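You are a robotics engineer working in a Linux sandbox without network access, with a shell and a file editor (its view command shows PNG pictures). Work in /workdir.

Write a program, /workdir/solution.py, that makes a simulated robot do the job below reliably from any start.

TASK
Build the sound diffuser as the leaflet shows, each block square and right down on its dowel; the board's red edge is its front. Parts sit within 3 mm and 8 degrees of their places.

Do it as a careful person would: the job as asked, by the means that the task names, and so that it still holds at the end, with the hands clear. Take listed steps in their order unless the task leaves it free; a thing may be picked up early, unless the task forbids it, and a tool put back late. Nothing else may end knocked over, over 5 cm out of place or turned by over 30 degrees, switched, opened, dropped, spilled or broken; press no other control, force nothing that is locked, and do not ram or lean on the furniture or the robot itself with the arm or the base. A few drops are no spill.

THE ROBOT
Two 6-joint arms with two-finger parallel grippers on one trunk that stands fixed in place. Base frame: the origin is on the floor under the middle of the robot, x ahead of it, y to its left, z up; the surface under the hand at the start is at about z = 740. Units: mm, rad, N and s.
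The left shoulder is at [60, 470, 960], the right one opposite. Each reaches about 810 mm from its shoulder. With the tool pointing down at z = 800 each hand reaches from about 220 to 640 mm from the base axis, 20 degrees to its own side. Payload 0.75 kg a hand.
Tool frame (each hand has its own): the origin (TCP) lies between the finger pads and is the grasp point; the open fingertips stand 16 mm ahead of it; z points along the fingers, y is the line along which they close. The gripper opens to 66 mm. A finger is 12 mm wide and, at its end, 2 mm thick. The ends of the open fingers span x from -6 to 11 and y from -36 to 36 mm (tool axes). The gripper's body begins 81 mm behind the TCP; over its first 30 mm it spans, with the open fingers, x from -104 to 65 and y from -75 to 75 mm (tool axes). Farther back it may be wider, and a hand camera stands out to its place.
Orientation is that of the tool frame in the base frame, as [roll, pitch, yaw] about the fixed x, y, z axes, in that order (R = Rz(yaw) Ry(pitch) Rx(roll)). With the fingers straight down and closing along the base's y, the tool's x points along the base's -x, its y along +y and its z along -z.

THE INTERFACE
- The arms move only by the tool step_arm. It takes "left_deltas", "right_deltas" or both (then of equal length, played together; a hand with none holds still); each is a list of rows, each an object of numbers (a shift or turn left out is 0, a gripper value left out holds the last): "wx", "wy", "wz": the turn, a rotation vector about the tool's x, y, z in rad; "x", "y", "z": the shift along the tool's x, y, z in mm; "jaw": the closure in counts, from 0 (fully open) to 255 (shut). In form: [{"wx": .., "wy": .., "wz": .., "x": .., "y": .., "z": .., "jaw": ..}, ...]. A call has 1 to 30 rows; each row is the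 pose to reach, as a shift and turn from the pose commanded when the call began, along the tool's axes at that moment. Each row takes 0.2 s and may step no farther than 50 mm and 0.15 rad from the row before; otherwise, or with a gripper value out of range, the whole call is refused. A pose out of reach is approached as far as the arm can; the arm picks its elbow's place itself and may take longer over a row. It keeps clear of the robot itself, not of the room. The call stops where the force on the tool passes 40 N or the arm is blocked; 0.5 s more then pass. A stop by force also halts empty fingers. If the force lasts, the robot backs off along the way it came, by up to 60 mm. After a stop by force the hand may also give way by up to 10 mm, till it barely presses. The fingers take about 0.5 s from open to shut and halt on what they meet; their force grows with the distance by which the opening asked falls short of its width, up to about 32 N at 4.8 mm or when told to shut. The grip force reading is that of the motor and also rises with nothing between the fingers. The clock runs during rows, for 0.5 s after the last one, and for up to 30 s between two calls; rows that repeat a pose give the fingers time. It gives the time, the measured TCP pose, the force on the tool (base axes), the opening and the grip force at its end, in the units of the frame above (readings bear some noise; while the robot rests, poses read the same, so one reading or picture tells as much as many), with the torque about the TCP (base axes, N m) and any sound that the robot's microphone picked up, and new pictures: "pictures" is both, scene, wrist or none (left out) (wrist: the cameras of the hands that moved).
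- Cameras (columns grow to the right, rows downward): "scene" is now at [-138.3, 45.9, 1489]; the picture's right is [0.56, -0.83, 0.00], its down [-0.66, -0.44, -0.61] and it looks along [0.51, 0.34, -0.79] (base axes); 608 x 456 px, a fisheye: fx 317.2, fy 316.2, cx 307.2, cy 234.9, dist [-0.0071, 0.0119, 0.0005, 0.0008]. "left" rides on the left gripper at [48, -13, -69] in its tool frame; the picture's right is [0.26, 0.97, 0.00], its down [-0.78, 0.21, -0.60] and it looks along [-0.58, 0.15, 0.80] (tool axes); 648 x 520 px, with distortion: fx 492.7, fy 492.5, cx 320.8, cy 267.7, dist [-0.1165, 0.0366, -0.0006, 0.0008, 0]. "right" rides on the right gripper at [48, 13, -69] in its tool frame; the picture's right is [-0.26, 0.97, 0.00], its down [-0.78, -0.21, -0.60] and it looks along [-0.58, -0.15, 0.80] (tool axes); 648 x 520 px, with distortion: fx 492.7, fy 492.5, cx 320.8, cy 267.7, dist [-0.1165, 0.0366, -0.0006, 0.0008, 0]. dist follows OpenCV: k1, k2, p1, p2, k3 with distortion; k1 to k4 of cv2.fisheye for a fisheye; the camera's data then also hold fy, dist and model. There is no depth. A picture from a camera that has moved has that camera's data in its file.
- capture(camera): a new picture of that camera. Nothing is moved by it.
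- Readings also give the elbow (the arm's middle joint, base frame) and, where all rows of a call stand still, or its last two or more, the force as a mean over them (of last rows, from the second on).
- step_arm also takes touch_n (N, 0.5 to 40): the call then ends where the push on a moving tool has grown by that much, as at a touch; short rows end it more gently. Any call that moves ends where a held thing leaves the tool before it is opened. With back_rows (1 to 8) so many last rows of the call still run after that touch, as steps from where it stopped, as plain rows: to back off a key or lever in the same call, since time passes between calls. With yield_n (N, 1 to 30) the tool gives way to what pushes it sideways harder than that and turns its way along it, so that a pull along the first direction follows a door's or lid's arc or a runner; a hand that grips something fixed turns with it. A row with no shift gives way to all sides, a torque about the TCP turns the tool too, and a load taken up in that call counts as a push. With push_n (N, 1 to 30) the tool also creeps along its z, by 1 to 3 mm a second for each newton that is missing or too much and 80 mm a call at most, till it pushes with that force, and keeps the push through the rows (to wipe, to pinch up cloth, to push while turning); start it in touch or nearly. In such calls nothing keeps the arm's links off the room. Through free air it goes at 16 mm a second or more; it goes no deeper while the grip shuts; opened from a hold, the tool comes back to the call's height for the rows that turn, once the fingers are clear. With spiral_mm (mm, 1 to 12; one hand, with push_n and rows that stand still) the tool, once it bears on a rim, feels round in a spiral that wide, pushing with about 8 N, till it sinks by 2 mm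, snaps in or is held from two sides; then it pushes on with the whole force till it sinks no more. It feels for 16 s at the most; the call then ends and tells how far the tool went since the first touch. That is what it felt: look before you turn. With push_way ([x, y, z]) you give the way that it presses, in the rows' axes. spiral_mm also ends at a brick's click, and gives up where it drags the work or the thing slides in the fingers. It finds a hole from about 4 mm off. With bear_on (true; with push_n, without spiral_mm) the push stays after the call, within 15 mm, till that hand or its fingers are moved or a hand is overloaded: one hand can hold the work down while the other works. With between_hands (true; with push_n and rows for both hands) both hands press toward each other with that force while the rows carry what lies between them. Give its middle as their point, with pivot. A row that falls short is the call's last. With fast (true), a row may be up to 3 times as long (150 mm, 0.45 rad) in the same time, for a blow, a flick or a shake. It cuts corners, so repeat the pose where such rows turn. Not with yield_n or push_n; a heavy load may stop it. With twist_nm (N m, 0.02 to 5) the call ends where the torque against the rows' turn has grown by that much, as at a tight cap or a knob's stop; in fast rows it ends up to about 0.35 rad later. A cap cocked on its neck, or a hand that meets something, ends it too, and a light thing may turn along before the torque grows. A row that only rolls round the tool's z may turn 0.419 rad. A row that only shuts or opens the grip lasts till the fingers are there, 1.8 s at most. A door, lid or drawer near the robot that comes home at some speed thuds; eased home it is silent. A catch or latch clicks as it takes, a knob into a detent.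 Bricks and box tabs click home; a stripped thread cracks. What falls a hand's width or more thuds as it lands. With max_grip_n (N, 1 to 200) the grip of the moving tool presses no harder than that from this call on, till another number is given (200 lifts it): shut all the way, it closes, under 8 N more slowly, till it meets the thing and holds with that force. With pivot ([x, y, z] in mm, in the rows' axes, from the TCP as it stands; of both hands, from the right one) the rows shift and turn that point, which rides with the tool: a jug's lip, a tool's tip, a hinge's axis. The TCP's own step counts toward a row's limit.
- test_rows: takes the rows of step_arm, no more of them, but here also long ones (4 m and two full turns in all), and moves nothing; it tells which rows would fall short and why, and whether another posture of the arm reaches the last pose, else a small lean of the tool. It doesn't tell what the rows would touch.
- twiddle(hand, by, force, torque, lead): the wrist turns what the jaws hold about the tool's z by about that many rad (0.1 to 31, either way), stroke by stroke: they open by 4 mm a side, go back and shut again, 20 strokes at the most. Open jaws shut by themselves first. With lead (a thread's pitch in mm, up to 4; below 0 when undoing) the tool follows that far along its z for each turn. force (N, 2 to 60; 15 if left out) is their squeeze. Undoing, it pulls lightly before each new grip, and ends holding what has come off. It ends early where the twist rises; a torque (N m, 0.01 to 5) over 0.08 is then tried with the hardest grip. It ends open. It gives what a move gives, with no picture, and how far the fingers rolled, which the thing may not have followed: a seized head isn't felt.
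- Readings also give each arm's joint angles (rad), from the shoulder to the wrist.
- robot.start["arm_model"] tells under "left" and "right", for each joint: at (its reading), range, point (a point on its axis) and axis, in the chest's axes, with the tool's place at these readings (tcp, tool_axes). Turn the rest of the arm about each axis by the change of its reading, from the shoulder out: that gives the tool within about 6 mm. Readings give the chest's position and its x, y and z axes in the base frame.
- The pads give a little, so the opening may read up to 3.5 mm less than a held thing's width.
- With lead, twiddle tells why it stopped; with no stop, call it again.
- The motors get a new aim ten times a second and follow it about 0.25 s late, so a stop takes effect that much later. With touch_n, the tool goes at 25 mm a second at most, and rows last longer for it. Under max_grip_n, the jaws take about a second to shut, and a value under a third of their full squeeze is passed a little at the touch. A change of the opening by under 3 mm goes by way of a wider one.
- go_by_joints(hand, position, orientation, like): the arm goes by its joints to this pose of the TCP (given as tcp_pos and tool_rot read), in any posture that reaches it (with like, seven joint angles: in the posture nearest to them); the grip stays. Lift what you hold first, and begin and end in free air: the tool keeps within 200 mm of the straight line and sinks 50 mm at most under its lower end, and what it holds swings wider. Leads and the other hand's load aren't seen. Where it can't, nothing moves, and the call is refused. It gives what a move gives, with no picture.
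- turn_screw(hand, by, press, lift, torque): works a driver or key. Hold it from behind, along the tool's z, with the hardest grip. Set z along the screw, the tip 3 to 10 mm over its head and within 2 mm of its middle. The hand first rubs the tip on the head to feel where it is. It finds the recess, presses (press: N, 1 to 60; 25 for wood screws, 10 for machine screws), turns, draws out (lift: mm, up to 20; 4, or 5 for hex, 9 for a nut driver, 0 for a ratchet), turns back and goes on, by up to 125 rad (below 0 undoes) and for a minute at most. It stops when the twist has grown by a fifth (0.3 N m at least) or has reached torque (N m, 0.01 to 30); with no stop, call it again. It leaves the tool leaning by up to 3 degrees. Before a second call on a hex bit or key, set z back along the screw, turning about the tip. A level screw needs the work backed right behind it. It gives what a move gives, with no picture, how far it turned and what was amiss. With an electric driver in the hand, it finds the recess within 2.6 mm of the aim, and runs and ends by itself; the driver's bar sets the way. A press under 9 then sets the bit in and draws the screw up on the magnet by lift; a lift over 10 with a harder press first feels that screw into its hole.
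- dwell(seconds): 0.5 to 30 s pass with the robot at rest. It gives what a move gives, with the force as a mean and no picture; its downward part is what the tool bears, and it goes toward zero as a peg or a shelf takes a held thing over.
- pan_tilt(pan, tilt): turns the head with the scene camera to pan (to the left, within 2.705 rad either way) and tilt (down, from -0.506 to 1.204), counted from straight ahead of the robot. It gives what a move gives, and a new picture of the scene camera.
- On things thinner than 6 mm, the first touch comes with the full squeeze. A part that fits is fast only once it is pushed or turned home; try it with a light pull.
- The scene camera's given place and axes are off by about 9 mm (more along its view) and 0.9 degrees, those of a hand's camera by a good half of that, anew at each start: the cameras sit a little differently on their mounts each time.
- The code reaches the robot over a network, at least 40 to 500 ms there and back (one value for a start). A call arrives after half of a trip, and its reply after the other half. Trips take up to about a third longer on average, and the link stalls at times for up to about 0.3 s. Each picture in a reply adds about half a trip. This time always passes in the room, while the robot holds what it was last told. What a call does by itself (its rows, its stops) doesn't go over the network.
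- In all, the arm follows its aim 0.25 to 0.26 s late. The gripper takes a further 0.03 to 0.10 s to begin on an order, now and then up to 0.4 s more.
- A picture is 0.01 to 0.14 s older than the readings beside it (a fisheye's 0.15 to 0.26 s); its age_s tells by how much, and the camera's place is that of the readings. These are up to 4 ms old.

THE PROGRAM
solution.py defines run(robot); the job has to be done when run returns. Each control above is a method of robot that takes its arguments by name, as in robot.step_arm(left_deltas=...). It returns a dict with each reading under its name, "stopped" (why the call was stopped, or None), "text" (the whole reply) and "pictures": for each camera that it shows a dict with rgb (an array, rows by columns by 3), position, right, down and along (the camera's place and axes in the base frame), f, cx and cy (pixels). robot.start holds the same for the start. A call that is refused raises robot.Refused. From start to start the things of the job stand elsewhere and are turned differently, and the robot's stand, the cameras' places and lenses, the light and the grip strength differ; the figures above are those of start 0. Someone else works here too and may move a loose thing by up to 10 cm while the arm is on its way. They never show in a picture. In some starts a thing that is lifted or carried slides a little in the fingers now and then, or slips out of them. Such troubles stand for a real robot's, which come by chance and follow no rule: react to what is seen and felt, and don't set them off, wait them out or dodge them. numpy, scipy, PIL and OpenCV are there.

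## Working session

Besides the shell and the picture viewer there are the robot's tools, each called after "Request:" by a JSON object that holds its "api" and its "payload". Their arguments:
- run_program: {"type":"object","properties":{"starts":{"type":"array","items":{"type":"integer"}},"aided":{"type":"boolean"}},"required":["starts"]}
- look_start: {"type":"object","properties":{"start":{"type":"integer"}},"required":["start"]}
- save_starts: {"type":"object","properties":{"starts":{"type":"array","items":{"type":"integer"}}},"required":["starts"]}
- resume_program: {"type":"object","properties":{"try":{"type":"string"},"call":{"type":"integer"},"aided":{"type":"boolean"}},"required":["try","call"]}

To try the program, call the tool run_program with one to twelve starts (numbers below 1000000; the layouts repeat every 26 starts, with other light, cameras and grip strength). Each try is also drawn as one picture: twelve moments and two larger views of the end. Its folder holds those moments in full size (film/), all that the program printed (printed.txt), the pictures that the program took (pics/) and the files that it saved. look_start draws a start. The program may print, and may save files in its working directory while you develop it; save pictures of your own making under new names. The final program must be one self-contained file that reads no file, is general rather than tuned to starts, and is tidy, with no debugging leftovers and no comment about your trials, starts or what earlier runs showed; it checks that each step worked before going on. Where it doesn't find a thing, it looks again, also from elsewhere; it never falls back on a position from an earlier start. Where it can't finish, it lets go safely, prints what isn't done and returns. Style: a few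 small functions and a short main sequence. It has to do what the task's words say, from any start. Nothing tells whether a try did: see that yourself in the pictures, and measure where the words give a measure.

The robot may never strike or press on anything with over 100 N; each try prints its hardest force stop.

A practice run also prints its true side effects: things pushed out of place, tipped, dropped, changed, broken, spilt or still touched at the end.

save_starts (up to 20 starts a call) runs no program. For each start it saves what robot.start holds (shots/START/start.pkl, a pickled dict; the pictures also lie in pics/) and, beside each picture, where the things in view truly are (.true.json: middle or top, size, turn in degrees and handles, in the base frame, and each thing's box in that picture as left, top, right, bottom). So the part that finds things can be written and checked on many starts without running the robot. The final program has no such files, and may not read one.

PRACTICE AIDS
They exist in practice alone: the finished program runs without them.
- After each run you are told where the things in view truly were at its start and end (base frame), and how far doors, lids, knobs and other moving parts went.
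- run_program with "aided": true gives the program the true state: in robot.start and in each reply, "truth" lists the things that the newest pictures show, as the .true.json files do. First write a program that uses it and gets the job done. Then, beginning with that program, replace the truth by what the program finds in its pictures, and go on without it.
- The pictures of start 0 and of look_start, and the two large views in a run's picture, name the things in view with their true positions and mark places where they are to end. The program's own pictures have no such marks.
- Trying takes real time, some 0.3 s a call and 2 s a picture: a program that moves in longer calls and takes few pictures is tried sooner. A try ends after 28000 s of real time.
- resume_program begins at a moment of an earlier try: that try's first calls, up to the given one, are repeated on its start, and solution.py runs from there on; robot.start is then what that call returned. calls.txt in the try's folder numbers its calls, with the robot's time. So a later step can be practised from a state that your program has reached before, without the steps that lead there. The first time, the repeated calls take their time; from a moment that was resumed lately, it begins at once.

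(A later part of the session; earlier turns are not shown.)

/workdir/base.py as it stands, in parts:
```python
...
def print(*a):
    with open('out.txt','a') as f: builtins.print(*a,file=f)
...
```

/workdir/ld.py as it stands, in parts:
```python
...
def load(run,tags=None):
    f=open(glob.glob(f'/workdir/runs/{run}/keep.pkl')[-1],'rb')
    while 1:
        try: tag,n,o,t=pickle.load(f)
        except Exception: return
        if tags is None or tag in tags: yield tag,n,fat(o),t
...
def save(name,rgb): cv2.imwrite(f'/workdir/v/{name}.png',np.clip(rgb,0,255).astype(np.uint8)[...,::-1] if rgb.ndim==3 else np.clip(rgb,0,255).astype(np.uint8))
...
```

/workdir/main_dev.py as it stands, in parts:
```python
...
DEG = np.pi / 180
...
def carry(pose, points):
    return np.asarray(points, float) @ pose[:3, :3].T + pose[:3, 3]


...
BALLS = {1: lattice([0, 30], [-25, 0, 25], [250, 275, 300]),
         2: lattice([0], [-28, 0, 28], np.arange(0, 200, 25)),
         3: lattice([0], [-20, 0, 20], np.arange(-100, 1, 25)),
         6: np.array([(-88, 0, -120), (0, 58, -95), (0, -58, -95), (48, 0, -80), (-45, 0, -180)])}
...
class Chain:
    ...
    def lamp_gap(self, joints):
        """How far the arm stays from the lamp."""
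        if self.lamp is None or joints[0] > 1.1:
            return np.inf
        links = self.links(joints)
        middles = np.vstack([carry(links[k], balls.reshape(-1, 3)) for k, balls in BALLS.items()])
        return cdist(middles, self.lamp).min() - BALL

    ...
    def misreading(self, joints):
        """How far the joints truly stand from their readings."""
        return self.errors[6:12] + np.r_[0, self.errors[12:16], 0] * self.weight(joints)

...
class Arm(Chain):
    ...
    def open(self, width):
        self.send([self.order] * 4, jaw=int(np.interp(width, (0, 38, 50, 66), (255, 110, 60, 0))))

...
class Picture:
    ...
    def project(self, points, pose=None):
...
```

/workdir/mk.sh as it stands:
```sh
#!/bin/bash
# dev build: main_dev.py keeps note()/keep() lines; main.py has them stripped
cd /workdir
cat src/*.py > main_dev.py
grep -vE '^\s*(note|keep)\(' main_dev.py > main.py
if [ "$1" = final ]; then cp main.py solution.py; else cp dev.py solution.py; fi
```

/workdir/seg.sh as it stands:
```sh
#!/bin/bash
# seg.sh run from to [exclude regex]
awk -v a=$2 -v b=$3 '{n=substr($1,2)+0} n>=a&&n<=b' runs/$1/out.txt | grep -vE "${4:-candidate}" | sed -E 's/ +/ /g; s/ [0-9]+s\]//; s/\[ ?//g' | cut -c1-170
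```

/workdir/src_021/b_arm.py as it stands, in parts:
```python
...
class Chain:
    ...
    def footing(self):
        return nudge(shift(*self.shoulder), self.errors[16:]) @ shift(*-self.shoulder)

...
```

View /workdir/runs/025_start1045/film.png

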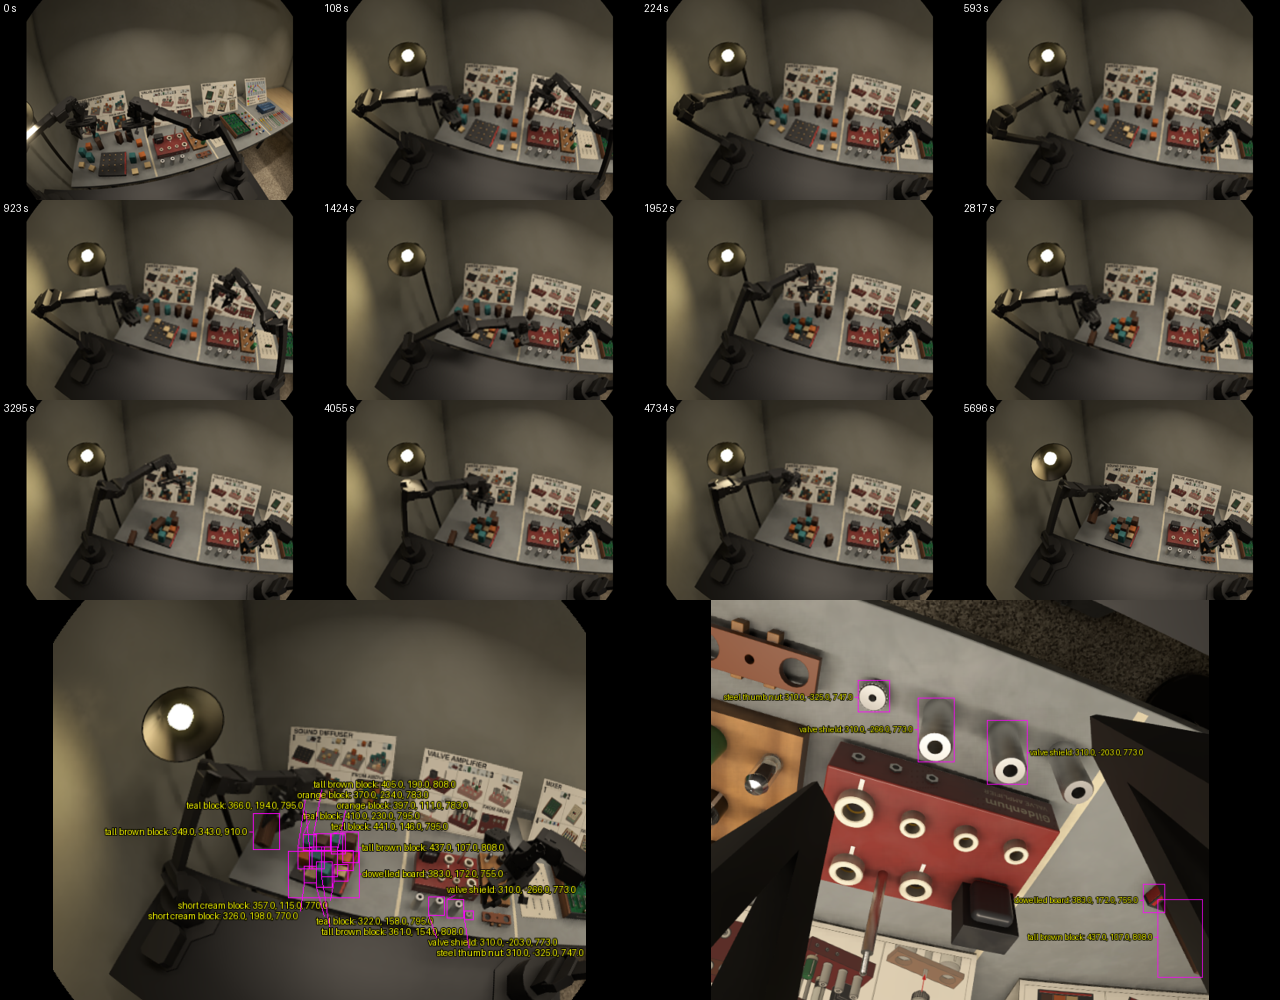

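```bash
cd /workdir && cat > /tmp/q.py <<'E'
import pickle,numpy as np,glob,re
np.set_printoptions(suppress=True,linewidth=220,precision=2)
for d in sorted(glob.glob('runs/0[12]*')):
    s=int(d.split('start')[1].split('_')[0])
    try: L=pickle.load(open(d+'/rec.pkl','rb'))
    except Exception: continue
    lamp=[l for l in open(d+'/out.txt') if ' lamp ' in l]
    if not lamp or len(L)<300: continue
    c=np.array(re.findall(r'-?[\d.]+',lamp[-1].split('lamp')[1])[:4],float)
    E=np.array([r['left_elbow'] for k,kw,r in L if 'left_elbow' in r and not r.get('stopped')])
    low=E[E[:,2]<1158]
    rel=low[:,:2]-c[:2]
    ref=np.array([275,385])-[258,466]
    d2=np.linalg.norm(rel-ref-[15,-5],axis=1)
    st=[(np.round(np.array(r['left_elbow'])-c[:3]),r['stopped'][30:75]) for k,kw,r in L if r.get('stopped') and 'blocked' in r['stopped']]
    print(d[5:],s%26,c,len(low),np.round(rel[d2.argmin()]) if len(low) else None,round(d2.min()) if len(low) else None,st[:1])
E
python3 /tmp/q.py; ls runs/025_start1045/film | tail -3; grep -n "side\|moved\|touch" runs/025_start1045/printed.txt | head
```

```text
016_start10 10 [ 322.    403.   1291.      0.46] 144 [ -0. -80.] 33 []
016_start5 5 [ 243.    467.   1313.      0.45] 75 [ 68. -87.] 36 []
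017_start10 10 [ 322.    403.   1291.      0.46] 422 [ -1. -79.] 34 []
017_start3 3 [ 243.    415.   1312.      0.49] 259 [ 43. -80.] 13 []
017_start5 5 [ 242.    461.   1315.      0.52] 230 [ 39. -87.] 7 []
018_start104 0 [ 304.    409.   1298.      0.45] 436 [ 21. -67.] 22 []
018_start105 1 [ 303.    410.   1299.      0.41] 465 [  9. -76.] 25 []
018_start106 2 [ 248.    396.   1293.      0.44] 537 [ 24. -81.] 10 []
018_start107 3 [ 251.    391.   1286.      0.43] 473 [ 29. -89.] 4 []
018_start108 4 [ 302.    413.   1303.      0.42] 399 [  4. -70.] 32 []
018_start116 12 [ 320.    440.   1331.      0.39] 471 [-10. -60.] 49 []
019_start115 11 [ 305.    405.   1298.      0.47] 763 [ 17. -77.] 18 [(array([-244.,   65.,  -32.]), 'the arm was blocked; the commanded pose is no')]
019_start119 15 [ 249.    399.   1293.      0.42] 733 [ 30. -87.] 2 []
019_start123 19 [ 304.    409.   1299.      0.42] 376 [  9. -61.] 34 []
019_start126 22 [ 255.    399.   1293.      0.46] 146 [ 25. -81.] 8 []
019_start128 24 [ 296.    408.   1305.      0.42] 716 [ 19. -85.] 13 []
019_start129 25 [ 296.    407.   1297.      0.41] 92 [ -1. -61.] 41 []
021_start1002 14 [ 257.  469. 1304.   38.] 544 [ 29. -85.] 3 []
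021_start1005 17 [ 252.  412. 1303.   39.] 300 [ 34. -83.] 3 []
021_start1006 18 [ 300.  414. 1301.   39.] 503 [ 32. -72.] 14 []
021_start115 11 [ 305.  408. 1298.   39.] 412 [ 16. -81.] 17 []
021_start119 15 [ 252.  416. 1305.   40.] 301 [ 34. -86.] 2 []
021_start128 24 [ 296.  405. 1303.   39.] 473 [ 21. -82.] 12 []
022_start1005 17 [ 252.  409. 1301.   39.] 870 [ 30. -85.] 2 []
022_start119 15 [ 251.  404. 1295.   38.] 374 [ 30. -87.] 2 []
022_start131 1 [ 302.  412. 1302.   39.] 430 [ 10. -78.] 23 []
022_start139 9 [ 255.  419. 1305.   39.] 364 [ 37. -89.] 6 []
022_start149 19 [ 305.  414. 1299.   40.] 451 [ 18. -61.] 29 []
022_start152 22 [ 255.  416. 1305.   39.] 375 [ 32. -86.] 0 []
023_start214 6 [ 259.  414. 1305.   40.] 332 [ 33. -84.] 2 []
023_start215 7 [ 305.  409. 1298.   39.] 447 [  9. -56.] 38 []
023_start216 8 [ 303.  414. 1304.   38.] 411 [ 28. -75.] 12 []
023_start221 13 [ 312.  409. 1297.   38.] 502 [ -1. -74.] 35 []
023_start224 16 [ 254.  423. 1309.   40.] 343 [ 31. -83.] 3 []
023_start225 17 [ 252.  401. 1296.   38.] 382 [ 29. -85.] 3 []
023_start226 18 [ 299.  409. 1297.   39.] 397 [  3. -81.] 30 []
023_start228 20 [ 305.  410. 1298.   39.] 521 [  2. -79.] 31 []
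024_start229 21 [ 312.  410. 1304.   39.] 502 [  1. -86.] 31 []
024_start233 25 [ 298.  411. 1299.   40.] 309 [ 10. -81.] 22 []
024_start234 0 [ 305.  417. 1302.   39.] 486 [ 13. -84.] 19 []
024_start236 2 [ 254.  415. 1305.   38.] 409 [ 29. -83.] 4 []
024_start237 3 [ 254.  403. 1293.   38.] 407 [ 33. -91.] 5 []
024_start238 4 [ 304.  412. 1299.   40.] 383 [  2. -68.] 35 []
024_start239 5 [ 261.  468. 1303.   38.] 196 [ 27. -96.] 11 []
024_start244 10 [ 297.  410. 1299.   40.] 402 [ 25. -87.] 7 []
025_start1040 0 [ 304.  409. 1297.   39.] 752 [ 13. -76.] 21 []
025_start1042 2 [ 252.  413. 1307.   39.] 715 [ 34. -82.] 4 []
025_start1045 5 [ 258.  466. 1302.   38.] 524 [ 30. -85.] 2 [(array([  32.,  -49., -147.]), 'the arm was blocked; the commanded pose is no')]
025_start1047 7 [ 305.  411. 1301.   38.] 529 [ 26. -74.] 14 []
025_start1055 15 [ 252.  416. 1305.   40.] 416 [ 36. -81.] 6 []
025_start1060 20 [ 306.  410. 1297.   39.] 461 [  2. -81.] 30 []
025_start1065 25 [ 298.  412. 1299.   40.] 489 [ 10. -82.] 22 []
09_4055s.png
10_4734s.png
11_5696s.png
13:Taking stock again: the left arm: stopped in row 3 (left hand): the arm was blocked (upper arm on something outside); the commanded pose is now the measured one.
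16:Taking stock again: the left arm: stopped in row 9 (left hand): the arm was blocked (upper arm on something outside); the commanded pose is now the measured one.
17:Taking stock again: the left arm: stopped in row 7 (left hand): the arm was blocked (upper arm on something outside); the commanded pose is now the measured one.
18:Taking stock again: the left arm: stopped in row 7 (left hand): the arm was blocked (upper arm on something outside); the commanded pose is now the measured one.
19:Taking stock again: the left arm: stopped in row 7 (left hand): the arm was blocked (upper arm on something outside); the commanded pose is now the measured one.
20:Taking stock again: the left arm: stopped in row 6 (left hand): the arm was blocked (upper arm on something outside); the commanded pose is now the measured one.
21:Taking stock again: the left arm: stopped in row 7 (left hand): the arm was blocked (upper arm on something outside); the commanded pose is now the measured one.
22:Taking stock again: the left arm: stopped in row 7 (left hand): the arm was blocked (upper arm on something outside); the commanded pose is now the measured one.
23:Taking stock again: the left arm: stopped in row 7 (left hand): the arm was blocked (upper arm on something outside); the commanded pose is now the measured one.
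24:Taking stock again: the left arm: stopped in row 7 (left hand): the arm was blocked (upper arm on something outside); the commanded pose is now the measured one.
```

```bash
cd /workdir && python3 - <<'E'
import cv2,numpy as np,glob,pickle
f=sorted(glob.glob('runs/025_start1045/film/*'))
ims=[cv2.imread(x) for x in f[-2:]]
print(ims[0].shape)
o=np.hstack([cv2.resize(255*(i[60:380,30:330]/255)**.55,None,fx=2.2,fy=2.2,interpolation=cv2.INTER_CUBIC) for i in ims])
cv2.imwrite('v/e1045.png',o.clip(0,255).astype(np.uint8))
np.set_printoptions(suppress=True,linewidth=220,precision=2)
L=pickle.load(open('/workdir/runs/025_start1045/rec.pkl','rb'))
for i in list(range(1995,2008))+list(range(2474,2486)):
    k,kw,r=L[i]
    if 'left_tcp_pos' in r: print(i+1,k,r.get('time'),[(x[0],len(v)) for x,v in kw.items() if 'deltas' in x],r.get('left_tcp_pos'),np.delete(r['left_joint angles'],2),r['left_elbow'],r['left_width'],(r.get('stopped') or '')[:20], r.get('head pan, tilt'))
E
./seg.sh 025_start1045 2490 2513 "candidate|hole|seated"
```

```text
(400, 640, 3)
1996 step_arm 4511.6 [('l', 4)] [286.0, 343.8, 802.9] [0.35 0.33 2.17 0.24 1.05 0.32] [204.9, 416.8, 1223.9] 37.2  [0.302, 0.75]
1997 dwell 4512.9 [] [286.2, 343.7, 803.1] [0.35 0.33 2.17 0.24 1.05 0.32] [204.9, 416.8, 1223.9] 37.2  [0.302, 0.75]
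1999 step_arm 4520.4 [('l', 30)] [558.8, 185.6, 944.9] [ 0.3   0.47  1.57  1.14  0.75 -1.81] [241.0, 413.9, 1200.1] 37.2  [0.302, 0.75]
2000 step_arm 4522.1 [('l', 7)] [559.3, 182.5, 918.8] [ 0.23  0.68  1.38  1.24  1.11 -1.92] [290.1, 417.0, 1155.0] 37.2 stopped in row 5 (le [0.302, 0.75]
2001 step_arm 4526.8 [('l', 5)] [558.6, 184.2, 912.5] [ 0.23  0.67  1.42  1.23  1.06 -1.92] [286.1, 417.0, 1159.2] 37.2 stopped in row 3 (le [0.302, 0.75]
2002 step_arm 4531.7 [('l', 5)] [562.3, 186.8, 884.5] [ 0.19  0.82  1.31  1.33  1.22 -2.08] [315.9, 420.0, 1119.9] 37.2  [0.302, 0.75]
2003 dwell 4533.0 [] [562.5, 186.7, 884.7] [ 0.19  0.83  1.31  1.33  1.22 -2.08] [315.9, 420.0, 1119.9] 37.2  [0.302, 0.75]
2005 step_arm 4535.4 [('l', 5)] [563.0, 185.7, 868.9] [ 0.19  0.86  1.3   1.33  1.22 -2.1 ] [321.0, 419.1, 1110.9] 37.2  [0.302, 0.75]
2006 step_arm 4537.1 [('l', 5)] [561.1, 187.5, 858.4] [ 0.19  0.87  1.31  1.33  1.21 -2.1 ] [322.9, 419.0, 1107.9] 37.2  [0.302, 0.75]
2007 step_arm 4538.4 [('l', 2)] [561.1, 186.8, 853.0] [ 0.19  0.88  1.31  1.33  1.21 -2.11] [324.9, 418.2, 1104.2] 37.2  [0.302, 0.75]
2008 step_arm 4539.6 [('l', 2)] [560.6, 186.7, 845.9] [ 0.19  0.9   1.31  1.34  1.21 -2.12] [327.1, 418.1, 1099.9] 37.2  [0.302, 0.75]
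2475 dwell 5625.2 [] [393.9, 349.3, 806.1] [0.12 0.77 1.52 0.41 1.63 0.39] [309.1, 439.0, 1133.8] 59.9  [0.302, 0.75]
2477 step_arm 5627.7 [('l', 5)] [392.0, 349.1, 800.1] [0.12 0.78 1.53 0.41 1.62 0.39] [311.1, 438.9, 1132.1] 59.9  [0.302, 0.75]
2478 step_arm 5629.5 [('l', 5)] [393.4, 348.3, 800.8] [0.13 0.78 1.52 0.4  1.62 0.39] [311.0, 438.0, 1131.3] 59.9  [0.302, 0.75]
2479 step_arm 5631.1 [('l', 4)] [393.5, 348.0, 769.8] [0.13 0.85 1.5  0.4  1.57 0.37] [322.9, 435.8, 1112.1] 59.9  [0.302, 0.75]
2480 step_arm 5632.9 [('l', 4)] [394.3, 347.3, 769.7] [0.13 0.85 1.5  0.41 1.57 0.37] [322.9, 435.8, 1112.1] 37.2  [0.302, 0.75]
2481 step_arm 5634.5 [('l', 4)] [393.5, 347.4, 800.1] [0.13 0.79 1.52 0.41 1.62 0.39] [312.1, 437.8, 1129.9] 37.2  [0.302, 0.75]
2482 dwell 5635.9 [] [393.2, 347.4, 800.6] [0.13 0.79 1.52 0.41 1.62 0.39] [312.1, 437.8, 1129.9] 37.2  [0.302, 0.75]
2484 step_arm 5638.9 [('l', 30)] [385.7, 350.9, 878.9] [0.28 0.66 1.42 0.13 1.89 0.56] [282.0, 406.0, 1160.0] 37.2 stopped in row 9 (le [0.302, 0.75]
2485 step_arm 5643.6 [('l', 30)] [381.6, 352.3, 901.8] [0.27 0.66 1.39 0.16 2.   0.57] [282.8, 409.2, 1161.0] 37.2 stopped in row 7 (le [0.302, 0.75]
2486 step_arm 5649.3 [('l', 30)] [373.0, 348.1, 913.6] [0.3  0.66 1.38 0.13 2.07 0.65] [280.0, 401.1, 1160.8] 37.2 stopped in row 7 (le [0.302, 0.75]
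2491 MOVE brown left (array(380., 342., 759.]), 48, 4.8, 60.0), (array(344., -6., 790.]), 42, 4.3, 60.0)] False
2499 pre 1.0 1.96 0.01 0. ]
2503 hover 1.0 -0.37 -0.13 0.28 0.01] 116
2504 settle -1.08 0.53 -0.38] -0.05 -0.04 -0.08]
2505 settle 0.33 -0.27 0.29] 0.19 -0.06 -0.1 ]
2506 down 0.34 -0.39 0.39]
2510 load 1.0 37.2 0.09 0.33 0.28] 2
2511 REPLY step_arm ] stopped in row 9 (left hand): the arm was blocked (upper arm on something outside); the commanded pose is now the measured one ]
2511 TROUBLE the left arm: stopped in row 9 (left hand): the arm was blocked (upper arm on something outside); the commanded pose is now the measured one
2511 MOVE brown left unload (array(344., 342., 790.]), 42, 7.0, 0)]
2512 REPLY step_arm ] stopped in row 7 (left hand): the arm was blocked (upper arm on something outside); the commanded pose is now the measured one ]
2512 TROUBLE the left arm: stopped in row 7 (left hand): the arm was blocked (upper arm on something outside); the commanded pose is now the measured one
2512 MOVE brown left unload (array(344., 342., 790.]), 42, 8.6, 0)]
2513 REPLY step_arm ] stopped in row 7 (left hand): the arm was blocked (upper arm on something outside); the commanded pose is now the measured one ]
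2513 TROUBLE the left arm: stopped in row 7 (left hand): the arm was blocked (upper arm on something outside); the commanded pose is now the measured one
2513 MOVE brown left unload (array(344., 342., 790.]), 42, 9.3, 0)]
```

View /workdir/v/e1045.png

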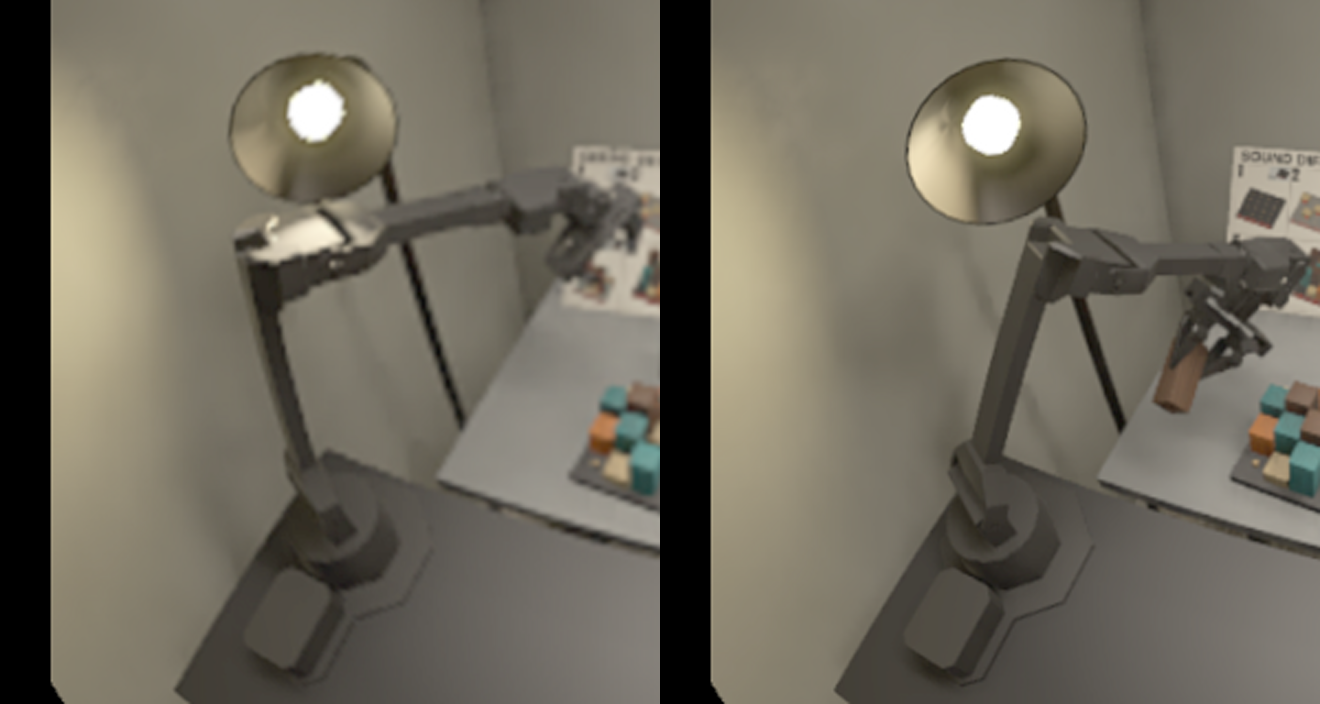

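```bash
cd /workdir && ./mk.sh && cat > /tmp/q.py <<'E'
from ld import *
L=pickle.load(open('/workdir/runs/025_start1045/rec.pkl','rb'))
st=[x for x in load('025_start1045',('state',))]
arms=st[-1][2][0]; a=arms[0]
print(a.errors[6:12]/DEG,a.errors[16:19],a.errors[19:]/DEG,a.lamp_margin,len(a.lamp))
for i in [1996,1999,2000,2001,2002,2482,2484,2485,2486,2487,2490,2495]:
    r=L[i-1][2]; q=np.delete(r['left_joint angles'],2); qt=q+a.misreading(q)
    links=a.links(qt); m=np.vstack([carry(links[k], b.reshape(-1, 3)) for k, b in BALLS.items()])
    D=cdist(m,a.lamp); j,k=np.unravel_index(D.argmin(),D.shape)
    print(i,qt[:3],round(a.lamp_gap(qt)),j,m[j],a.lamp[k],k)
print('gap map q0 cols',np.arange(0,.6,.05))
for q1 in np.arange(0.2,1.0,.05):
    print(round(q1,2),[round(a.lamp_gap(np.array([q0,q1,1.45,0,1.5,0]))) for q0 in np.arange(0,.6,.05)])
_,_,(lv,lamp),_=next(load('025_start1045',('lamp',)))
im=np.ascontiguousarray(255*(lv.rgb/255)**.6)
for u in lv.project(a.lamp[:len(a.lamp)//3]): cv2.circle(im,tuple(u.round().astype(int)),2,(0,255,0),-1)
save('lamp1045',im)
E
PYTHONPATH=. python3 /tmp/q.py
```

```text
Traceback (most recent call last):
  File "/tmp/q.py", line 1, in <module>
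    from ld import *
  File "/workdir/ld.py", line 1, in <module>
    import sys,pickle,glob,json,cv2,numpy as np
ModuleNotFoundError: No module named 'cv2'
```

View /workdir/v/lamp1045.png

```text
The path /workdir/v/lamp1045.png does not exist. Please provide a valid path.
```

```bash
cd /workdir && python3 - < /tmp/q.py
```

```text
[ 0.6   0.46  0.41 -0.72 -1.83 -0.06] [-0.18 -0.08  1.92] [-0.04 -0.52 -0.04] 25.0 438
1996 [0.36 0.34 2.18] 33 35 [ 229.9  435.7 1202.5] [ 266.64  472.75 1217.72] 18
1999 [0.31 0.48 1.58] 19 34 [ 251.29  438.03 1198.26] [ 279.73  455.39 1220.56] 17
2000 [0.24 0.69 1.39] 17 8 [ 251.89  449.67 1191.06] [ 266.64  472.75 1217.72] 18
2001 [0.24 0.68 1.43] 17 8 [ 248.18  449.6  1194.09] [ 266.64  472.75 1217.72] 18
2002 [0.2  0.83 1.32] 38 8 [ 282.21  449.91 1162.1 ] [ 279.73  455.39 1220.56] 17
2482 [0.14 0.79 1.53] 27 8 [ 275.08  465.48 1170.58] [ 266.64  472.75 1217.72] 18
2484 [0.29 0.67 1.43] 24 8 [ 245.26  440.13 1195.39] [ 266.64  472.75 1217.72] 18
2485 [0.28 0.67 1.4 ] 22 8 [ 245.44  442.79 1195.58] [ 266.64  472.75 1217.72] 18
2486 [0.31 0.67 1.38] 26 8 [ 244.44  436.69 1195.58] [ 279.73  455.39 1220.56] 17
2487 [0.33 0.67 1.37] 28 8 [ 243.7   432.82 1195.58] [ 279.73  455.39 1220.56] 17
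2490 [0.4  0.67 1.37] 37 8 [ 240.65  420.07 1195.58] [ 279.73  455.39 1220.56] 17
2495 [0.5  0.66 1.4 ] 53 8 [ 233.45  402.79 1196.69] [ 279.73  455.39 1220.56] 17
gap map q0 cols [0.   0.05 0.1  0.15 0.2  0.25 0.3  0.35 0.4  0.45 0.5  0.55]
0.2 [-13, -15, -9, -10, -11, -9, -11, -6, 5, 16, 27, 37]
0.25 [-14, -11, -14, -14, -8, -15, -9, 2, 10, 19, 30, 41]
0.3 [-15, -17, -12, -10, -16, -7, -1, 6, 15, 26, 35, 44]
0.35 [-13, -11, -12, -11, -6, -3, 5, 12, 21, 29, 39, 48]
0.4 [-5, -6, -5, -6, -1, 4, 11, 17, 24, 33, 42, 51]
0.45 [-1, -3, 0, 2, 6, 8, 13, 21, 29, 36, 44, 53]
0.5 [3, 4, 4, 4, 8, 14, 18, 24, 32, 40, 48, 56]
0.55 [0, 2, 5, 8, 11, 17, 22, 28, 36, 43, 51, 59]
0.6 [1, 5, 7, 9, 13, 19, 23, 29, 37, 45, 53, 60]
0.65 [2, 3, 6, 10, 13, 18, 25, 31, 37, 44, 52, 60]
0.7 [0, 10, 10, 10, 14, 20, 25, 30, 37, 45, 54, 61]
0.75 [0, 18, 17, 18, 22, 24, 29, 34, 42, 50, 57, 65]
0.8 [2, 18, 29, 30, 31, 33, 37, 42, 49, 56, 63, 71]
0.85 [2, 18, 35, 42, 42, 44, 48, 53, 59, 64, 71, 79]
0.9 [2, 18, 35, 52, 55, 57, 60, 65, 70, 75, 81, 89]
0.95 [2, 18, 35, 52, 68, 71, 74, 78, 82, 87, 93, 100]
```

View /workdir/v/lamp1045.png

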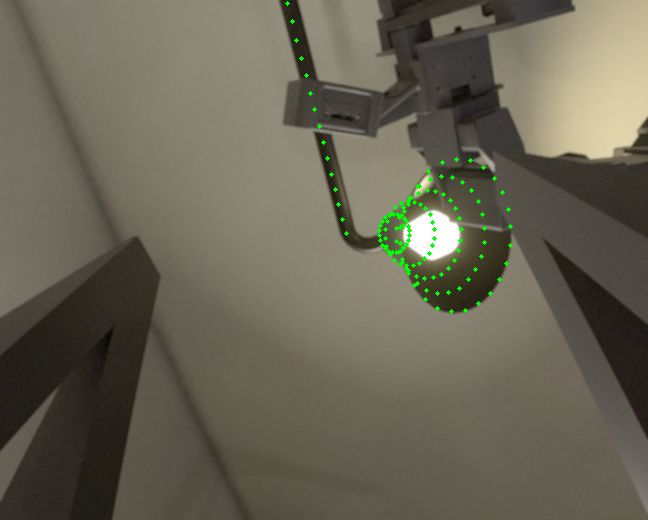

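```bash
cd /workdir && cat > /tmp/q.py <<'E'
from ld import *
import os
for d in sorted(glob.glob('runs/02[2-5]*')):
    run=d[5:]
    L=pickle.load(open(d+'/rec.pkl','rb'))
    a=next(load(run,('state',)))[2][0][0]
    Q=np.array([np.delete(r['left_joint angles'],2) for k,kw,r in L if 'left_tcp_pos' in r and k=='step_arm' and not r.get('stopped')])
    Q=Q[np.r_[True,norm(np.diff(Q[:,:3],axis=0),axis=1)>.004]]
    best={k:(99,) for k in BALLS}
    real=a.lamp[:len(a.lamp)//3]
    for q in Q:
        if q[0]>0.9: continue
        qt=q+a.misreading(q); links=a.links(qt)
        for k,b in BALLS.items():
            m=carry(a.footing@links[k],b.reshape(-1,3)); D=cdist(m,real); j,i=np.unravel_index(D.argmin(),D.shape)
            if D.min()-21<best[k][0]: best[k]=(round(D.min()-21),carry(inv(a.footing@links[k]),real[i]).round().astype(int).tolist())
    print(run,int(run.split('start')[1])%26,best[1],best[2],best[3][0],best[6][0])
E
OMP_NUM_THREADS=1 python3 - < /tmp/q.py
```

```text
022_start1005 17 (20, [-30, 28, 328]) (24, [-35, 55, 40]) 26 32
022_start119 15 (18, [-26, 8, 328]) (27, [-16, 71, 165]) 29 41
022_start131 1 (25, [37, 33, 345]) (25, [-45, 9, 33]) 25 52
022_start139 9 (23, [-33, 7, 328]) (26, [-33, 60, 9]) 50 80
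022_start149 19 (29, [31, 44, 346]) (24, [-16, 70, 148]) 26 46
022_start152 22 (23, [36, 61, 324]) (25, [-38, 53, -8]) 28 34
023_start214 6 (23, [-30, 0, 332]) (24, [-21, 67, 106]) 25 43
023_start215 7 (30, [3, 40, 349]) (28, [-41, 56, 78]) 57 51
023_start216 8 (26, [38, 35, 345]) (23, [-39, 48, 57]) 27 55
023_start221 13 (33, [33, 25, 354]) (25, [-5, 73, 171]) 29 40
023_start224 16 (23, [-33, 11, 327]) (26, [-4, 75, 74]) 29 47
023_start225 17 (21, [-29, 17, 330]) (22, [-17, 64, -18]) 39 61
023_start226 18 (24, [26, 26, 345]) (25, [-35, 57, 171]) 32 41
023_start228 20 (28, [38, 30, 348]) (24, [10, 72, 153]) 24 42
024_start229 21 (33, [44, 33, 351]) (26, [0, 75, 123]) 27 53
024_start233 25 (25, [-4, 21, 346]) (22, [-36, 52, 54]) 35 51
024_start234 0 (29, [11, 29, 348]) (27, [2, 75, 142]) 27 46
024_start236 2 (22, [-25, 49, 325]) (25, [-23, 68, 76]) 45 61
024_start237 3 (21, [-30, 21, 330]) (26, [-22, 68, 37]) 28 39
024_start238 4 (27, [39, 35, 346]) (25, [-45, 23, 18]) 32 56
024_start239 5 (24, [-33, 42, 326]) (24, [-33, 58, 144]) 30 38
024_start244 10 (23, [23, 30, 343]) (23, [-42, 7, 33]) 42 49
025_start1040 0 (26, [40, 31, 346]) (22, [-29, 60, 104]) 28 39
025_start1042 2 (17, [-24, 15, 327]) (23, [-29, 59, 39]) 27 27
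025_start1045 5 (19, [-29, 31, 326]) (19, [-28, 54, 13]) 25 38
025_start1047 7 (29, [24, 27, 349]) (27, [-35, 60, 78]) 30 44
025_start1052 12 (35, [2, 43, 353]) (31, [-29, 72, 128]) 28 52
025_start1055 15 (25, [5, 65, 322]) (26, [-24, 68, 121]) 26 43
025_start1060 20 (29, [36, 30, 349]) (24, [-3, 72, 117]) 25 51
025_start1065 25 (25, [1, 30, 346]) (23, [-1, 71, 133]) 27 40
```

```bash
cd /workdir && cat simplan.py dry.py; ./seg.sh 025_start1040 0 9999 "candidate|hole|seated|lower|settle|board|load|pre |hover|down|sway" | head -60
```

```text
from ld import *
import time
LP=pickle.load(open('lamps.pkl','rb')); L0=pickle.load(open('lamp115.pkl','rb'))
def scatter(b,others,ground,rng):
    while 1:
        p=rng.uniform(ground.min(0)-10,ground.max(0)+10); ly=rng.random()<.7; x=resting(b.kind,*p,rng.uniform(0,7),ly)
        if not ly and rng.random()<.3: x.pose=x.frame@turn('x',np.pi)@shift(z=-x.half[2])
        if inset(ground,x.middle)>-10 and distances(carry(x.frame,lattice(*[np.linspace(-1,1,7)]*3).reshape(-1,3)*x.half),others+fences(ground)[1:]).min()>2: return x
def shove(b,others,ground,rng):
    for _ in range(200):
        x=Box(b.kind,nudge(b.pose,np.r_[rng.uniform(-75,75,2),0,0,0,rng.uniform(-.5,.5)]))
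        if inset(ground,x.middle)>-10 and distances(x.surface(),others).min()>8: return x
    return b
def play(s,arms,board,B,seats,seated,ground,drops,rng):
    out=[]; when=rng.integers(0,15)
    while seats and len(out)<60:
        if len(out)==when and s>=26: i=rng.integers(len(B)); B[i]=shove(B[i],B[:i]+B[i+1:]+[board],ground,rng)
        P=Planner(arms,B+[board]+seated+[Dowel(x) for x in seats],B,ground)
        mv=next(filter(None,P.moves(seats)),None)
        if not mv: break
        a,b=mv; B.remove(a.block); sk=np.arccos(min(1,abs(a.tool[:3,1]@a.block.pose[:3,:3]).max()))/DEG; ins=b.block in seats; k=a.block.kind[0]
        if rng.random()<drops: x=scatter(a.block,B+[board],ground,rng); B.append(x); out.append(f'DROP{k}({x.middle[0]:.0f},{x.middle[1]:.0f},{x.pose[2,2]:.0f})'); continue
        t=round(np.arccos(min(1,-b.tool[2,2]))/DEG)
        out.append((k.upper() if ins else k+a.arm.name[0])+(f'{t}' if t>30 else '')+'_'*(not b.block.upright)+(f's{sk:.0f}' if abs(sk)>1 else '')+(f'({a.cost:.0f},{b.cost:.0f})' if max(a.cost,b.cost)>11.5 else ''))
        if ins: seats.remove(b.block); seated.append(b.block)
        else: B.append(b.block)
    if seats: out.append('FAIL'); pickle.dump([arms,board,B,seats,seated,ground],open(f'/tmp/st{s}.pkl','wb'))
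    return f'n{len(out)} '+' '.join(out)
def sim(s,drops=0):
    board,B=layout(s); arms=[Chain('left'),Chain('right')]; arms[0].lamp=L0+LP[s%26][0]-L0[0]+[35*(s%26==15),0,0]; arms[0].lamp_margin=25; t=time.time(); r=np.random.default_rng(s)
    if s>=26:
        arms[0].lamp[:,:2]+=r.normal(0,12,2); m=nudge(board.pose,r.normal(0,[4,4,0,0,0,.01]))@inv(board.pose)
        for a in arms: a.adopt(r.normal(0,.6*ERROR_SPREAD))
        for b in B+[board]: b.pose=m@b.pose
    ground=np.vstack([b.surface() for b in B+[board]])[:,:2]
    o=play(s,arms,board,B,[Box(k,board.pose@shift(*p)) for k,p in CELLS],[],ground,drops,r)
    return f'{s} {time.time()-t:.0f}s '+o
if __name__=='__main__':
    import multiprocessing as mp
    for r in mp.Pool(2).imap(functools.partial(sim,drops=float(sys.argv[1])),[int(a) for a in sys.argv[2:] if int(a)%26!=23]): print(r,flush=True)
"""kinematic dry run with perfect vision"""
from ld import *
import time,traceback
LP=pickle.load(open('lamps.pkl','rb')); L0=pickle.load(open('lamp115.pkl','rb'))
S0=pickle.load(open('shots/0/start.pkl','rb'))
RANGE={n:np.delete(np.array(S0['arm_model'][n]['range']),2,0) for n in ('left','right')}
class Fake:
    class Refused(Exception): pass
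    def __init__(s,start,lamp,world,rng,drops):
        s.c={n:Chain(n) for n in ('left','right')}; s.c['left'].lamp=lamp[:len(lamp)//3]; s.world=world; s.rng=rng; s.drops=drops; s.drop=None
        s.q={n:np.delete(np.array(start[n+'_joint angles']),2) for n in s.c}; s.w={n:66. for n in s.c}; s.held={}; s.t=0; s.worst={}; s.start=s.reply(); s.ev=[]
    def reply(s):
        r=dict(stopped=None,text='',time=s.t)
        for n,c in s.c.items():
            P=c.forward(s.q[n]); r.update({n+'_tcp_pos':P[:3,3],n+'_tool_rot':Rotation.from_matrix(P[:3,:3]).as_euler('xyz'),n+'_joint angles':np.insert(s.q[n],2,0),n+'_width':s.w[n],n+'_ft_force':[0,0,0]})
        return r
    def low(s,k,v):
        if v<s.worst.get(k,(1e9,))[0]: s.worst[k]=(round(float(v),2),[f.name for f in traceback.extract_stack() if 'main_dev' in f.filename][1:-2],len(s.ev))
    def go(s,n,P):
        c=s.c[n]; s.low('reach',605.9-norm(c.wrist(P))); q=c.inverse(P); s.low('jump',-abs(q-s.q[n]).max()); s.q[n]=q; s.t+=.2
        s.low('range',min((q-RANGE[n][:,0]).min(),(RANGE[n][:,1]-q).min())); s.low('lamp',c.lamp_gap(q))
        H=carry(P,hand_points(float(max(46,round(s.w[n]))))); b=s.held.get(n,(None,))[0]; oth=[x for x in s.world if x is not b]
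        s.low('hand',min(distances(H,oth).min(),H[:,2].min()-740)); s.low('fence',distances(H,s.fences).min())
        if b:
            b.pose=P@s.held[n][1]; core=carry(b.frame,lattice(*[np.linspace(-1,1,5)]*3).reshape(-1,3)*(b.half-3)); s.low('load',min(distances(core,oth).min(),core[:,2].min()-740)); s.low('over',inset(s.ground,b.middle))
        A=[np.vstack([carry(s.c[m].links(s.q[m])[k],x.reshape(-1,3)) for k,x in BALLS.items()]+[s.c[m].forward(s.q[m])[:3,3]]) for m in s.c]; s.low('arms',cdist(*A).min()-42)
    def step_arm(s,**kw):
        (k,rows),=kw.items(); n=k[:-7]; P0=s.c[n].forward(s.q[n]); assert len(rows)<=30; s.t+=.9
        for r in rows:
            P=P0@nudge(np.eye(4),[r[x] for x in 'x y z wx wy wz'.split()]); s.go(n,P)
            if 'jaw' in r:
                s.w[n]=np.interp(r['jaw'],(0,60,110,255),(66,50,38,0))
                if r['jaw']==255:
                    b=min(s.world[1:],key=lambda b:b.distance((P@PINCH)[:3,3])); s.w[n]=37.
                    if n not in s.held: s.drop=s.rng.integers(5,40) if s.rng.random()<s.drops else None
                    s.held[n]=(b,inv(P)@b.pose)
                else: s.held.pop(n,0)
            elif n in s.held and s.drop is not None:
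                s.drop-=1
                if s.drop<0:
                    b=s.held.pop(n)[0]; s.w[n]=0; s.drop=None
                    while 1:
                        p=s.rng.uniform(s.ground.min(0),s.ground.max(0)); ly=s.rng.random()<.7; x=resting(b.kind,*p,s.rng.uniform(0,7),ly)
                        if not ly and s.rng.random()<.5: x.pose=x.frame@turn('x',np.pi)@shift(z=-x.half[2])
                        if inset(s.ground,x.middle)>0 and distances(carry(x.frame,lattice(*[np.linspace(-1,1,7)]*3).reshape(-1,3)*x.half),[o for o in s.world if o is not b]).min()>3: break
                    b.pose=x.pose; s.ev.append(f'DROP({b.middle[0]:.0f},{b.middle[1]:.0f},{b.pose[2,2]:.0f})')
        return s.reply()
    def go_by_joints(s,hand,position,orientation,like):
        for q in np.linspace(s.q[hand],np.delete(like,2),20): s.go(hand,s.c[hand].forward(q))
        return s.reply()
    def dwell(s,seconds): s.t+=1; return s.reply()
    def capture(s,camera): s.t+=.5; return S0
def sim(s,drops=0):
    board,B=layout(s); rng=np.random.default_rng(s); lamp=L0+LP[s%26][0]-L0[0]; t=time.time()
    if s>=26:
        lamp[:,:2]+=rng.normal(0,12,2); m=nudge(board.pose,rng.normal(0,[4,4,0,0,0,.01]))@inv(board.pose)
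        for b in B+[board]: b.pose=m@b.pose
    R=Fake(pickle.load(open(f'shots/{s%26}/start.pkl','rb')),lamp,[board]+B,rng,drops); R.ground=np.vstack([b.surface() for b in R.world])[:,:2]; R.fences=fences(R.ground)[1:3]
    M.FRICTION=M.FRICTION*0; M.DROOP=M.DROOP*0
    def scan(job): job.arms[0].lamp=lamp+np.r_[rng.normal(0,10,2),0]; return board.pose
    M.scan_room=scan; M.find_lamp=lambda *a:lamp; M.table_grey=lambda v:np.ones(3); M.calibrate=lambda *a:copy.copy(board); M.fit=lambda *a,**k:np.ones(50,bool); M.is_reversed=lambda *a:False
    M.Job.check_ground=lambda *a:None; M.find_blocks=lambda v,k,w:[copy.copy(b) for b in B if b.bottom<750]
    def note(*a):
        if a[0]=='MOVE': R.ev.append(a[1][0].upper() if a[-1] is True else a[1][0]+a[2][0])
        if a[0]=='TROUBLE' and 'slipped' not in str(a[1]): R.ev.append(f'<{str(a[1])[:30]}>')
    M.note=note; M.print=lambda *a:None
    try: M.run(R)
    except Exception: R.ev.append(traceback.format_exc()[-600:])
    ok=all(min(norm(b.pose[:3,3]-carry(board.pose,p)) for b in B if b.kind==k and b.upright)<1 for k,p in CELLS)
    lim=dict(reach=1,jump=-.45,range=.01,lamp=15,hand=1,fence=1,load=2,over=-5,arms=40)
    return f"{s} {'ok' if ok else 'FAIL'} {R.t:.0f}s cpu{time.time()-t:.0f} "+' '.join(R.ev if drops or not ok else [e for e in R.ev if len(e)>2]+[f'n{len(R.ev)}'])+' '+str({k:v for k,v in R.worst.items() if v[0]<lim[k]})
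if __name__=='__main__':
    import multiprocessing as mp
    for r in mp.Pool(2).imap(functools.partial(sim,drops=float(sys.argv[1])),[int(a) for a in sys.argv[2:] if int(a)%26!=23]): print(r,flush=True)
0 cwd /workdir/runs/025_start1040
3 lamp 303. 413. 1320.] 37.0 0.5
145 calibrated 25 46 16 0.62 0.54 0.45 0.63 0.95 0.38] 0.14 0.2 -0.4 -0.6 -1.3 0.2 0.3 0. -0. 0.3 -0.3 -0.5 -0.7 -0. -0.1 0.2 0.2 -0. 0.1 0.7 0.2 -0.4 -0. 1.3 0.3 1. -0.3
145 lamp 304. 409. 1297.] 39.0 0.38
145 found 15
145 MOVE brown right (array(555., -12., 790.]), 30, 2.7, 60.0), (array(428., 18., 790.]), 30, 2.7, 60.0)] False
176 MOVE cream left (array(354., -85., 752.]), 36, 5.3, 52.0), (array(617., 80., 770.]), 36, 9.4, 52.0)] True
184 TROUBLE the cream block is not where it was
284 STOCK 15 0 ]
284 MOVE cream left (array(362., -18., 753.]), 36, 5.9, 52.0), (array(617., 80., 770.]), 36, 9.4, 52.0)] True
320 MOVE cream left (array(405., 269., 753.]), 6, 3.3, 60.0), (array(536., 114., 771.]), 6, 4.3, 52.0)] True
356 MOVE cream left (array(427., 344., 753.]), 0, 3.0, 60.0), (array(571., 196., 771.]), 0, 3.9, 52.0)] True
390 MOVE cream right (array(392., -142., 752.]), 6, 9.2, 52.0), (array(368., -78., 752.]), 6, 2.8, 52.0)] False
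419 MOVE cream left (array(368., -78., 752.]), 12, 2.8, 60.0), (array(492., 152., 771.]), 12, 5.1, 52.0)] True
440 DROP 494.7, 149.8, 825.5]
440 TROUBLE the left arm: practice drop
540 tumbled cream 518.33 169.36 788. ] 0.98, 0.98, 0.97, 0.97, 0.98, 0.98, 0.98, 0.98]
543 STOCK 12 3 ('cream', array(519., 171., 785.]), array(0.99, 0.15, 0. ]))]
543 MOVE cream left (array(519., 171., 785.]), 27, 4.2, 52.0), (array(392., 246., 759.]), 6, 2.6, 60.0)] False
573 MOVE cream left (array(392., 246., 759.]), 42, 4.0, 60.0), (array(392., 246., 752.]), 48, 7.4, 52.0)] False
603 MOVE cream left (array(392., 246., 752.]), 0, 2.7, 60.0), (array(492., 152., 771.]), 0, 4.1, 52.0)] True
731 STOCK 12 3 ]
731 MOVE cream left (array(414., 138., 753.]), 0, 2.9, 60.0), (array(497., 140., 771.]), 0, 4.0, 52.0)] True
748 DROP 496.0, 139.4, 894.2]
748 TROUBLE the left arm: practice drop
848 STOCK 12 3 ]
848 MOVE cream left (array(347., 147., 753.]), 0, 2.7, 60.0), (array(497., 139., 771.]), 0, 4.0, 52.0)] True
883 MOVE orange right (array(439., -108., 765.]), 0, 1.8, 60.0), (array(392., -78., 765.]), 0, 1.7, 60.0)] False
904 DROP 392.6, -77.3, 841.7]
904 TROUBLE the right arm: practice drop
1003 STOCK 11 4 ]
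1003 MOVE orange left (array(391., -80., 765.]), 30, 2.8, 60.0), (array(581., 66., 784.]), 30, 5.2, 60.0)] True
1038 MOVE brown left (array(428., 18., 790.]), 6, 1.9, 60.0), (array(392., 174., 790.]), 6, 2.0, 60.0)] False
1066 MOVE orange left (array(475., -29., 765.]), 18, 2.1, 60.0), (array(615., 149., 784.]), 18, 3.1, 60.0)] True
1104 MOVE brown left (array(684., 273., 790.]), 30, 3.6, 60.0), (array(404., -30., 790.]), 30, 3.3, 60.0)] False
1133 MOVE orange left (array(701., 377., 765.]), 30, 3.9, 60.0), (array(497., 101., 784.]), 30, 7.0, 60.0)] True
1172 MOVE teal left (array(384., 86., 778.]), 30, 3.6, 60.0), (array(617., 109., 796.]), 30, 6.6, 60.0)] True
1214 MOVE teal left (array(541., 275., 778.]), 24, 3.1, 60.0), (array(540., 64., 796.]), 24, 4.1, 60.0)] True
1256 MOVE teal left (array(476., 275., 778.]), 18, 2.8, 60.0), (array(574., 147., 796.]), 18, 3.2, 60.0)] True
1299 MOVE teal left (array(592., 338., 778.]), 6, 2.3, 60.0), (array(531., 184., 796.]), 6, 2.2, 60.0)] True
1338 MOVE brown left (array(404., -30., 790.]), 30, 3.0, 60.0), (array(577., 108., 809.]), 30, 6.7, 60.0)] True
1355 DROP 454.7, 10.8, 954.6]
1355 TROUBLE the left arm: practice drop
1457 STOCK 4 11 ('brown', array(425., 103., 759.]), array(-0.38, 0.92, -0. ]))]
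1457 MOVE brown left (array(391., 174., 790.]), 30, 3.7, 60.0), (array(577., 108., 809.]), 30, 6.7, 52.0)] True
1506 MOVE brown right (array(621., -138., 790.]), 24, 2.4, 60.0), (array(440., -78., 790.]), 24, 2.4, 60.0)] False
1536 MOVE brown left (array(440., -78., 790.]), 24, 2.3, 60.0), (array(610., 191., 809.]), 24, 4.2, 60.0)] True
1586 MOVE brown right (array(616., -18., 790.]), 48, 4.3, 60.0), (array(404., -66., 790.]), 48, 4.9, 60.0)] False
1616 MOVE brown left (array(404., -66., 790.]), 24, 2.4, 60.0), (array(499., 62., 809.]), 24, 4.2, 60.0)] True
1656 MOVE brown left (array(425., 103., 759.]), 36, 6.1, 60.0), (array(440., 294., 790.]), 54, 4.9, 60.0)] False
1676 DROP 420.4, 266.1, 941.3]
1676 TROUBLE the left arm: practice drop
1779 STOCK 1 14 ('brown', array(514., 290., 759.]), array(0.92, -0.4 , -0. ]))]
1779 MOVE brown left (array(514., 290., 759.]), 0, 2.2, 60.0), (array(440., 294., 759.]), 0, 2.8, 60.0)] False
1810 MOVE brown left (array(440., 294., 759.]), 42, 3.9, 60.0), (array(404., 6., 790.]), 48, 5.1, 60.0)] False
1831 DROP 443.4, 195.8, 946.9]
1831 TROUBLE the left arm: practice drop
1933 STOCK 1 14 ('brown', array(436., 238., 759.]), array(0.74, -0.67, 0. ]))]
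1933 MOVE brown left (array(436., 238., 759.]), 6, 2.1, 60.0), (array(440., 294., 759.]), 6, 2.6, 60.0)] False
1943 TROUBLE the brown block is not where it was
```

```bash
cd /workdir && ./seg.sh 025_start1040 603 640 "candidate|hole"; ./seg.sh 025_start1040 728 731 "candidate|hole|seated"; ./seg.sh 025_start1040 1943 9999 "candidate|hole|seated|lower|settle|board|load|pre |hover|down|sway"; grep -n "sound\|left the tool" runs/025_start1040/out.txt | cut -c1-200
```

```text
603 MOVE cream left (array(392., 246., 752.]), 0, 2.7, 60.0), (array(492., 152., 771.]), 0, 4.1, 52.0)] True
607 pre 1.0 -0.78 -0.95 0. ]
611 hover 1.0 0.08 0.31 0.87 -0.08] 71
612 settle 1.06 0.72 1.55] 0.02 -0.07 0.01]
613 settle -0.95 0.01 -0.84] -0.09 0.05 -0.05]
614 down -1.25 -0.04 -0.82]
618 load 0.99 37.0 -1.52 -1.56 0.15] 2
621 load 0.98 37.0 0.05 -0.04 0.05] 2
621 board 0.42 3.89 -0.28 0.05 0.5 ] 165
621 TROUBLE the board is not where it was
621 MOVE cream left unload (array(416., 138., 752.]), 0, 1.1, 0)]
624 load 1.0 37.0 -0.06 0.02 -0.24] 2
625 settle 1.82 0.59 1.17] -0.15 -0.34 0.04]
626 lower 14 0.62 0.3 1.99] 1.6 -0.7 1.1]
627 lower 5 -0.45 -0.14 1.42] 2.7 -1.3 1.9]
628 lower 0 -1.98 0.98 1.02] -3.3 4.4 8.2]
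630 load 1.0 37.0 0.06 -0.05 0.05] 2
731 board 0.27 4.34 -3.15 0. 0.81] 6592
731 board 0.79 0.88 0.6 -0. 0.82] 6603
731 STOCK 12 3 ]
731 MOVE cream left (array(414., 138., 753.]), 0, 2.9, 60.0), (array(497., 140., 771.]), 0, 4.0, 52.0)] True
1943 TROUBLE the brown block is not where it was
2045 tumbled brown 434.33 235.36 770. ] 0.92, 0.93, 0.93, 0.93, 0.93, 0.93, 0.93, 0.93]
2049 STOCK 1 14 ('brown', array(437., 235., 771.]), array(0.69, -0.68, 0.23]))]
2049 MOVE brown left (array(437., 235., 771.]), 17, 2.6, 60.0), (array(404., -30., 790.]), 60, 6.5, 60.0)] False
2085 MOVE brown left (array(404., -30., 790.]), 12, 2.0, 60.0), (array(533., 145., 809.]), 12, 5.9, 60.0)] True
2146 real 3742 cpu 348
```

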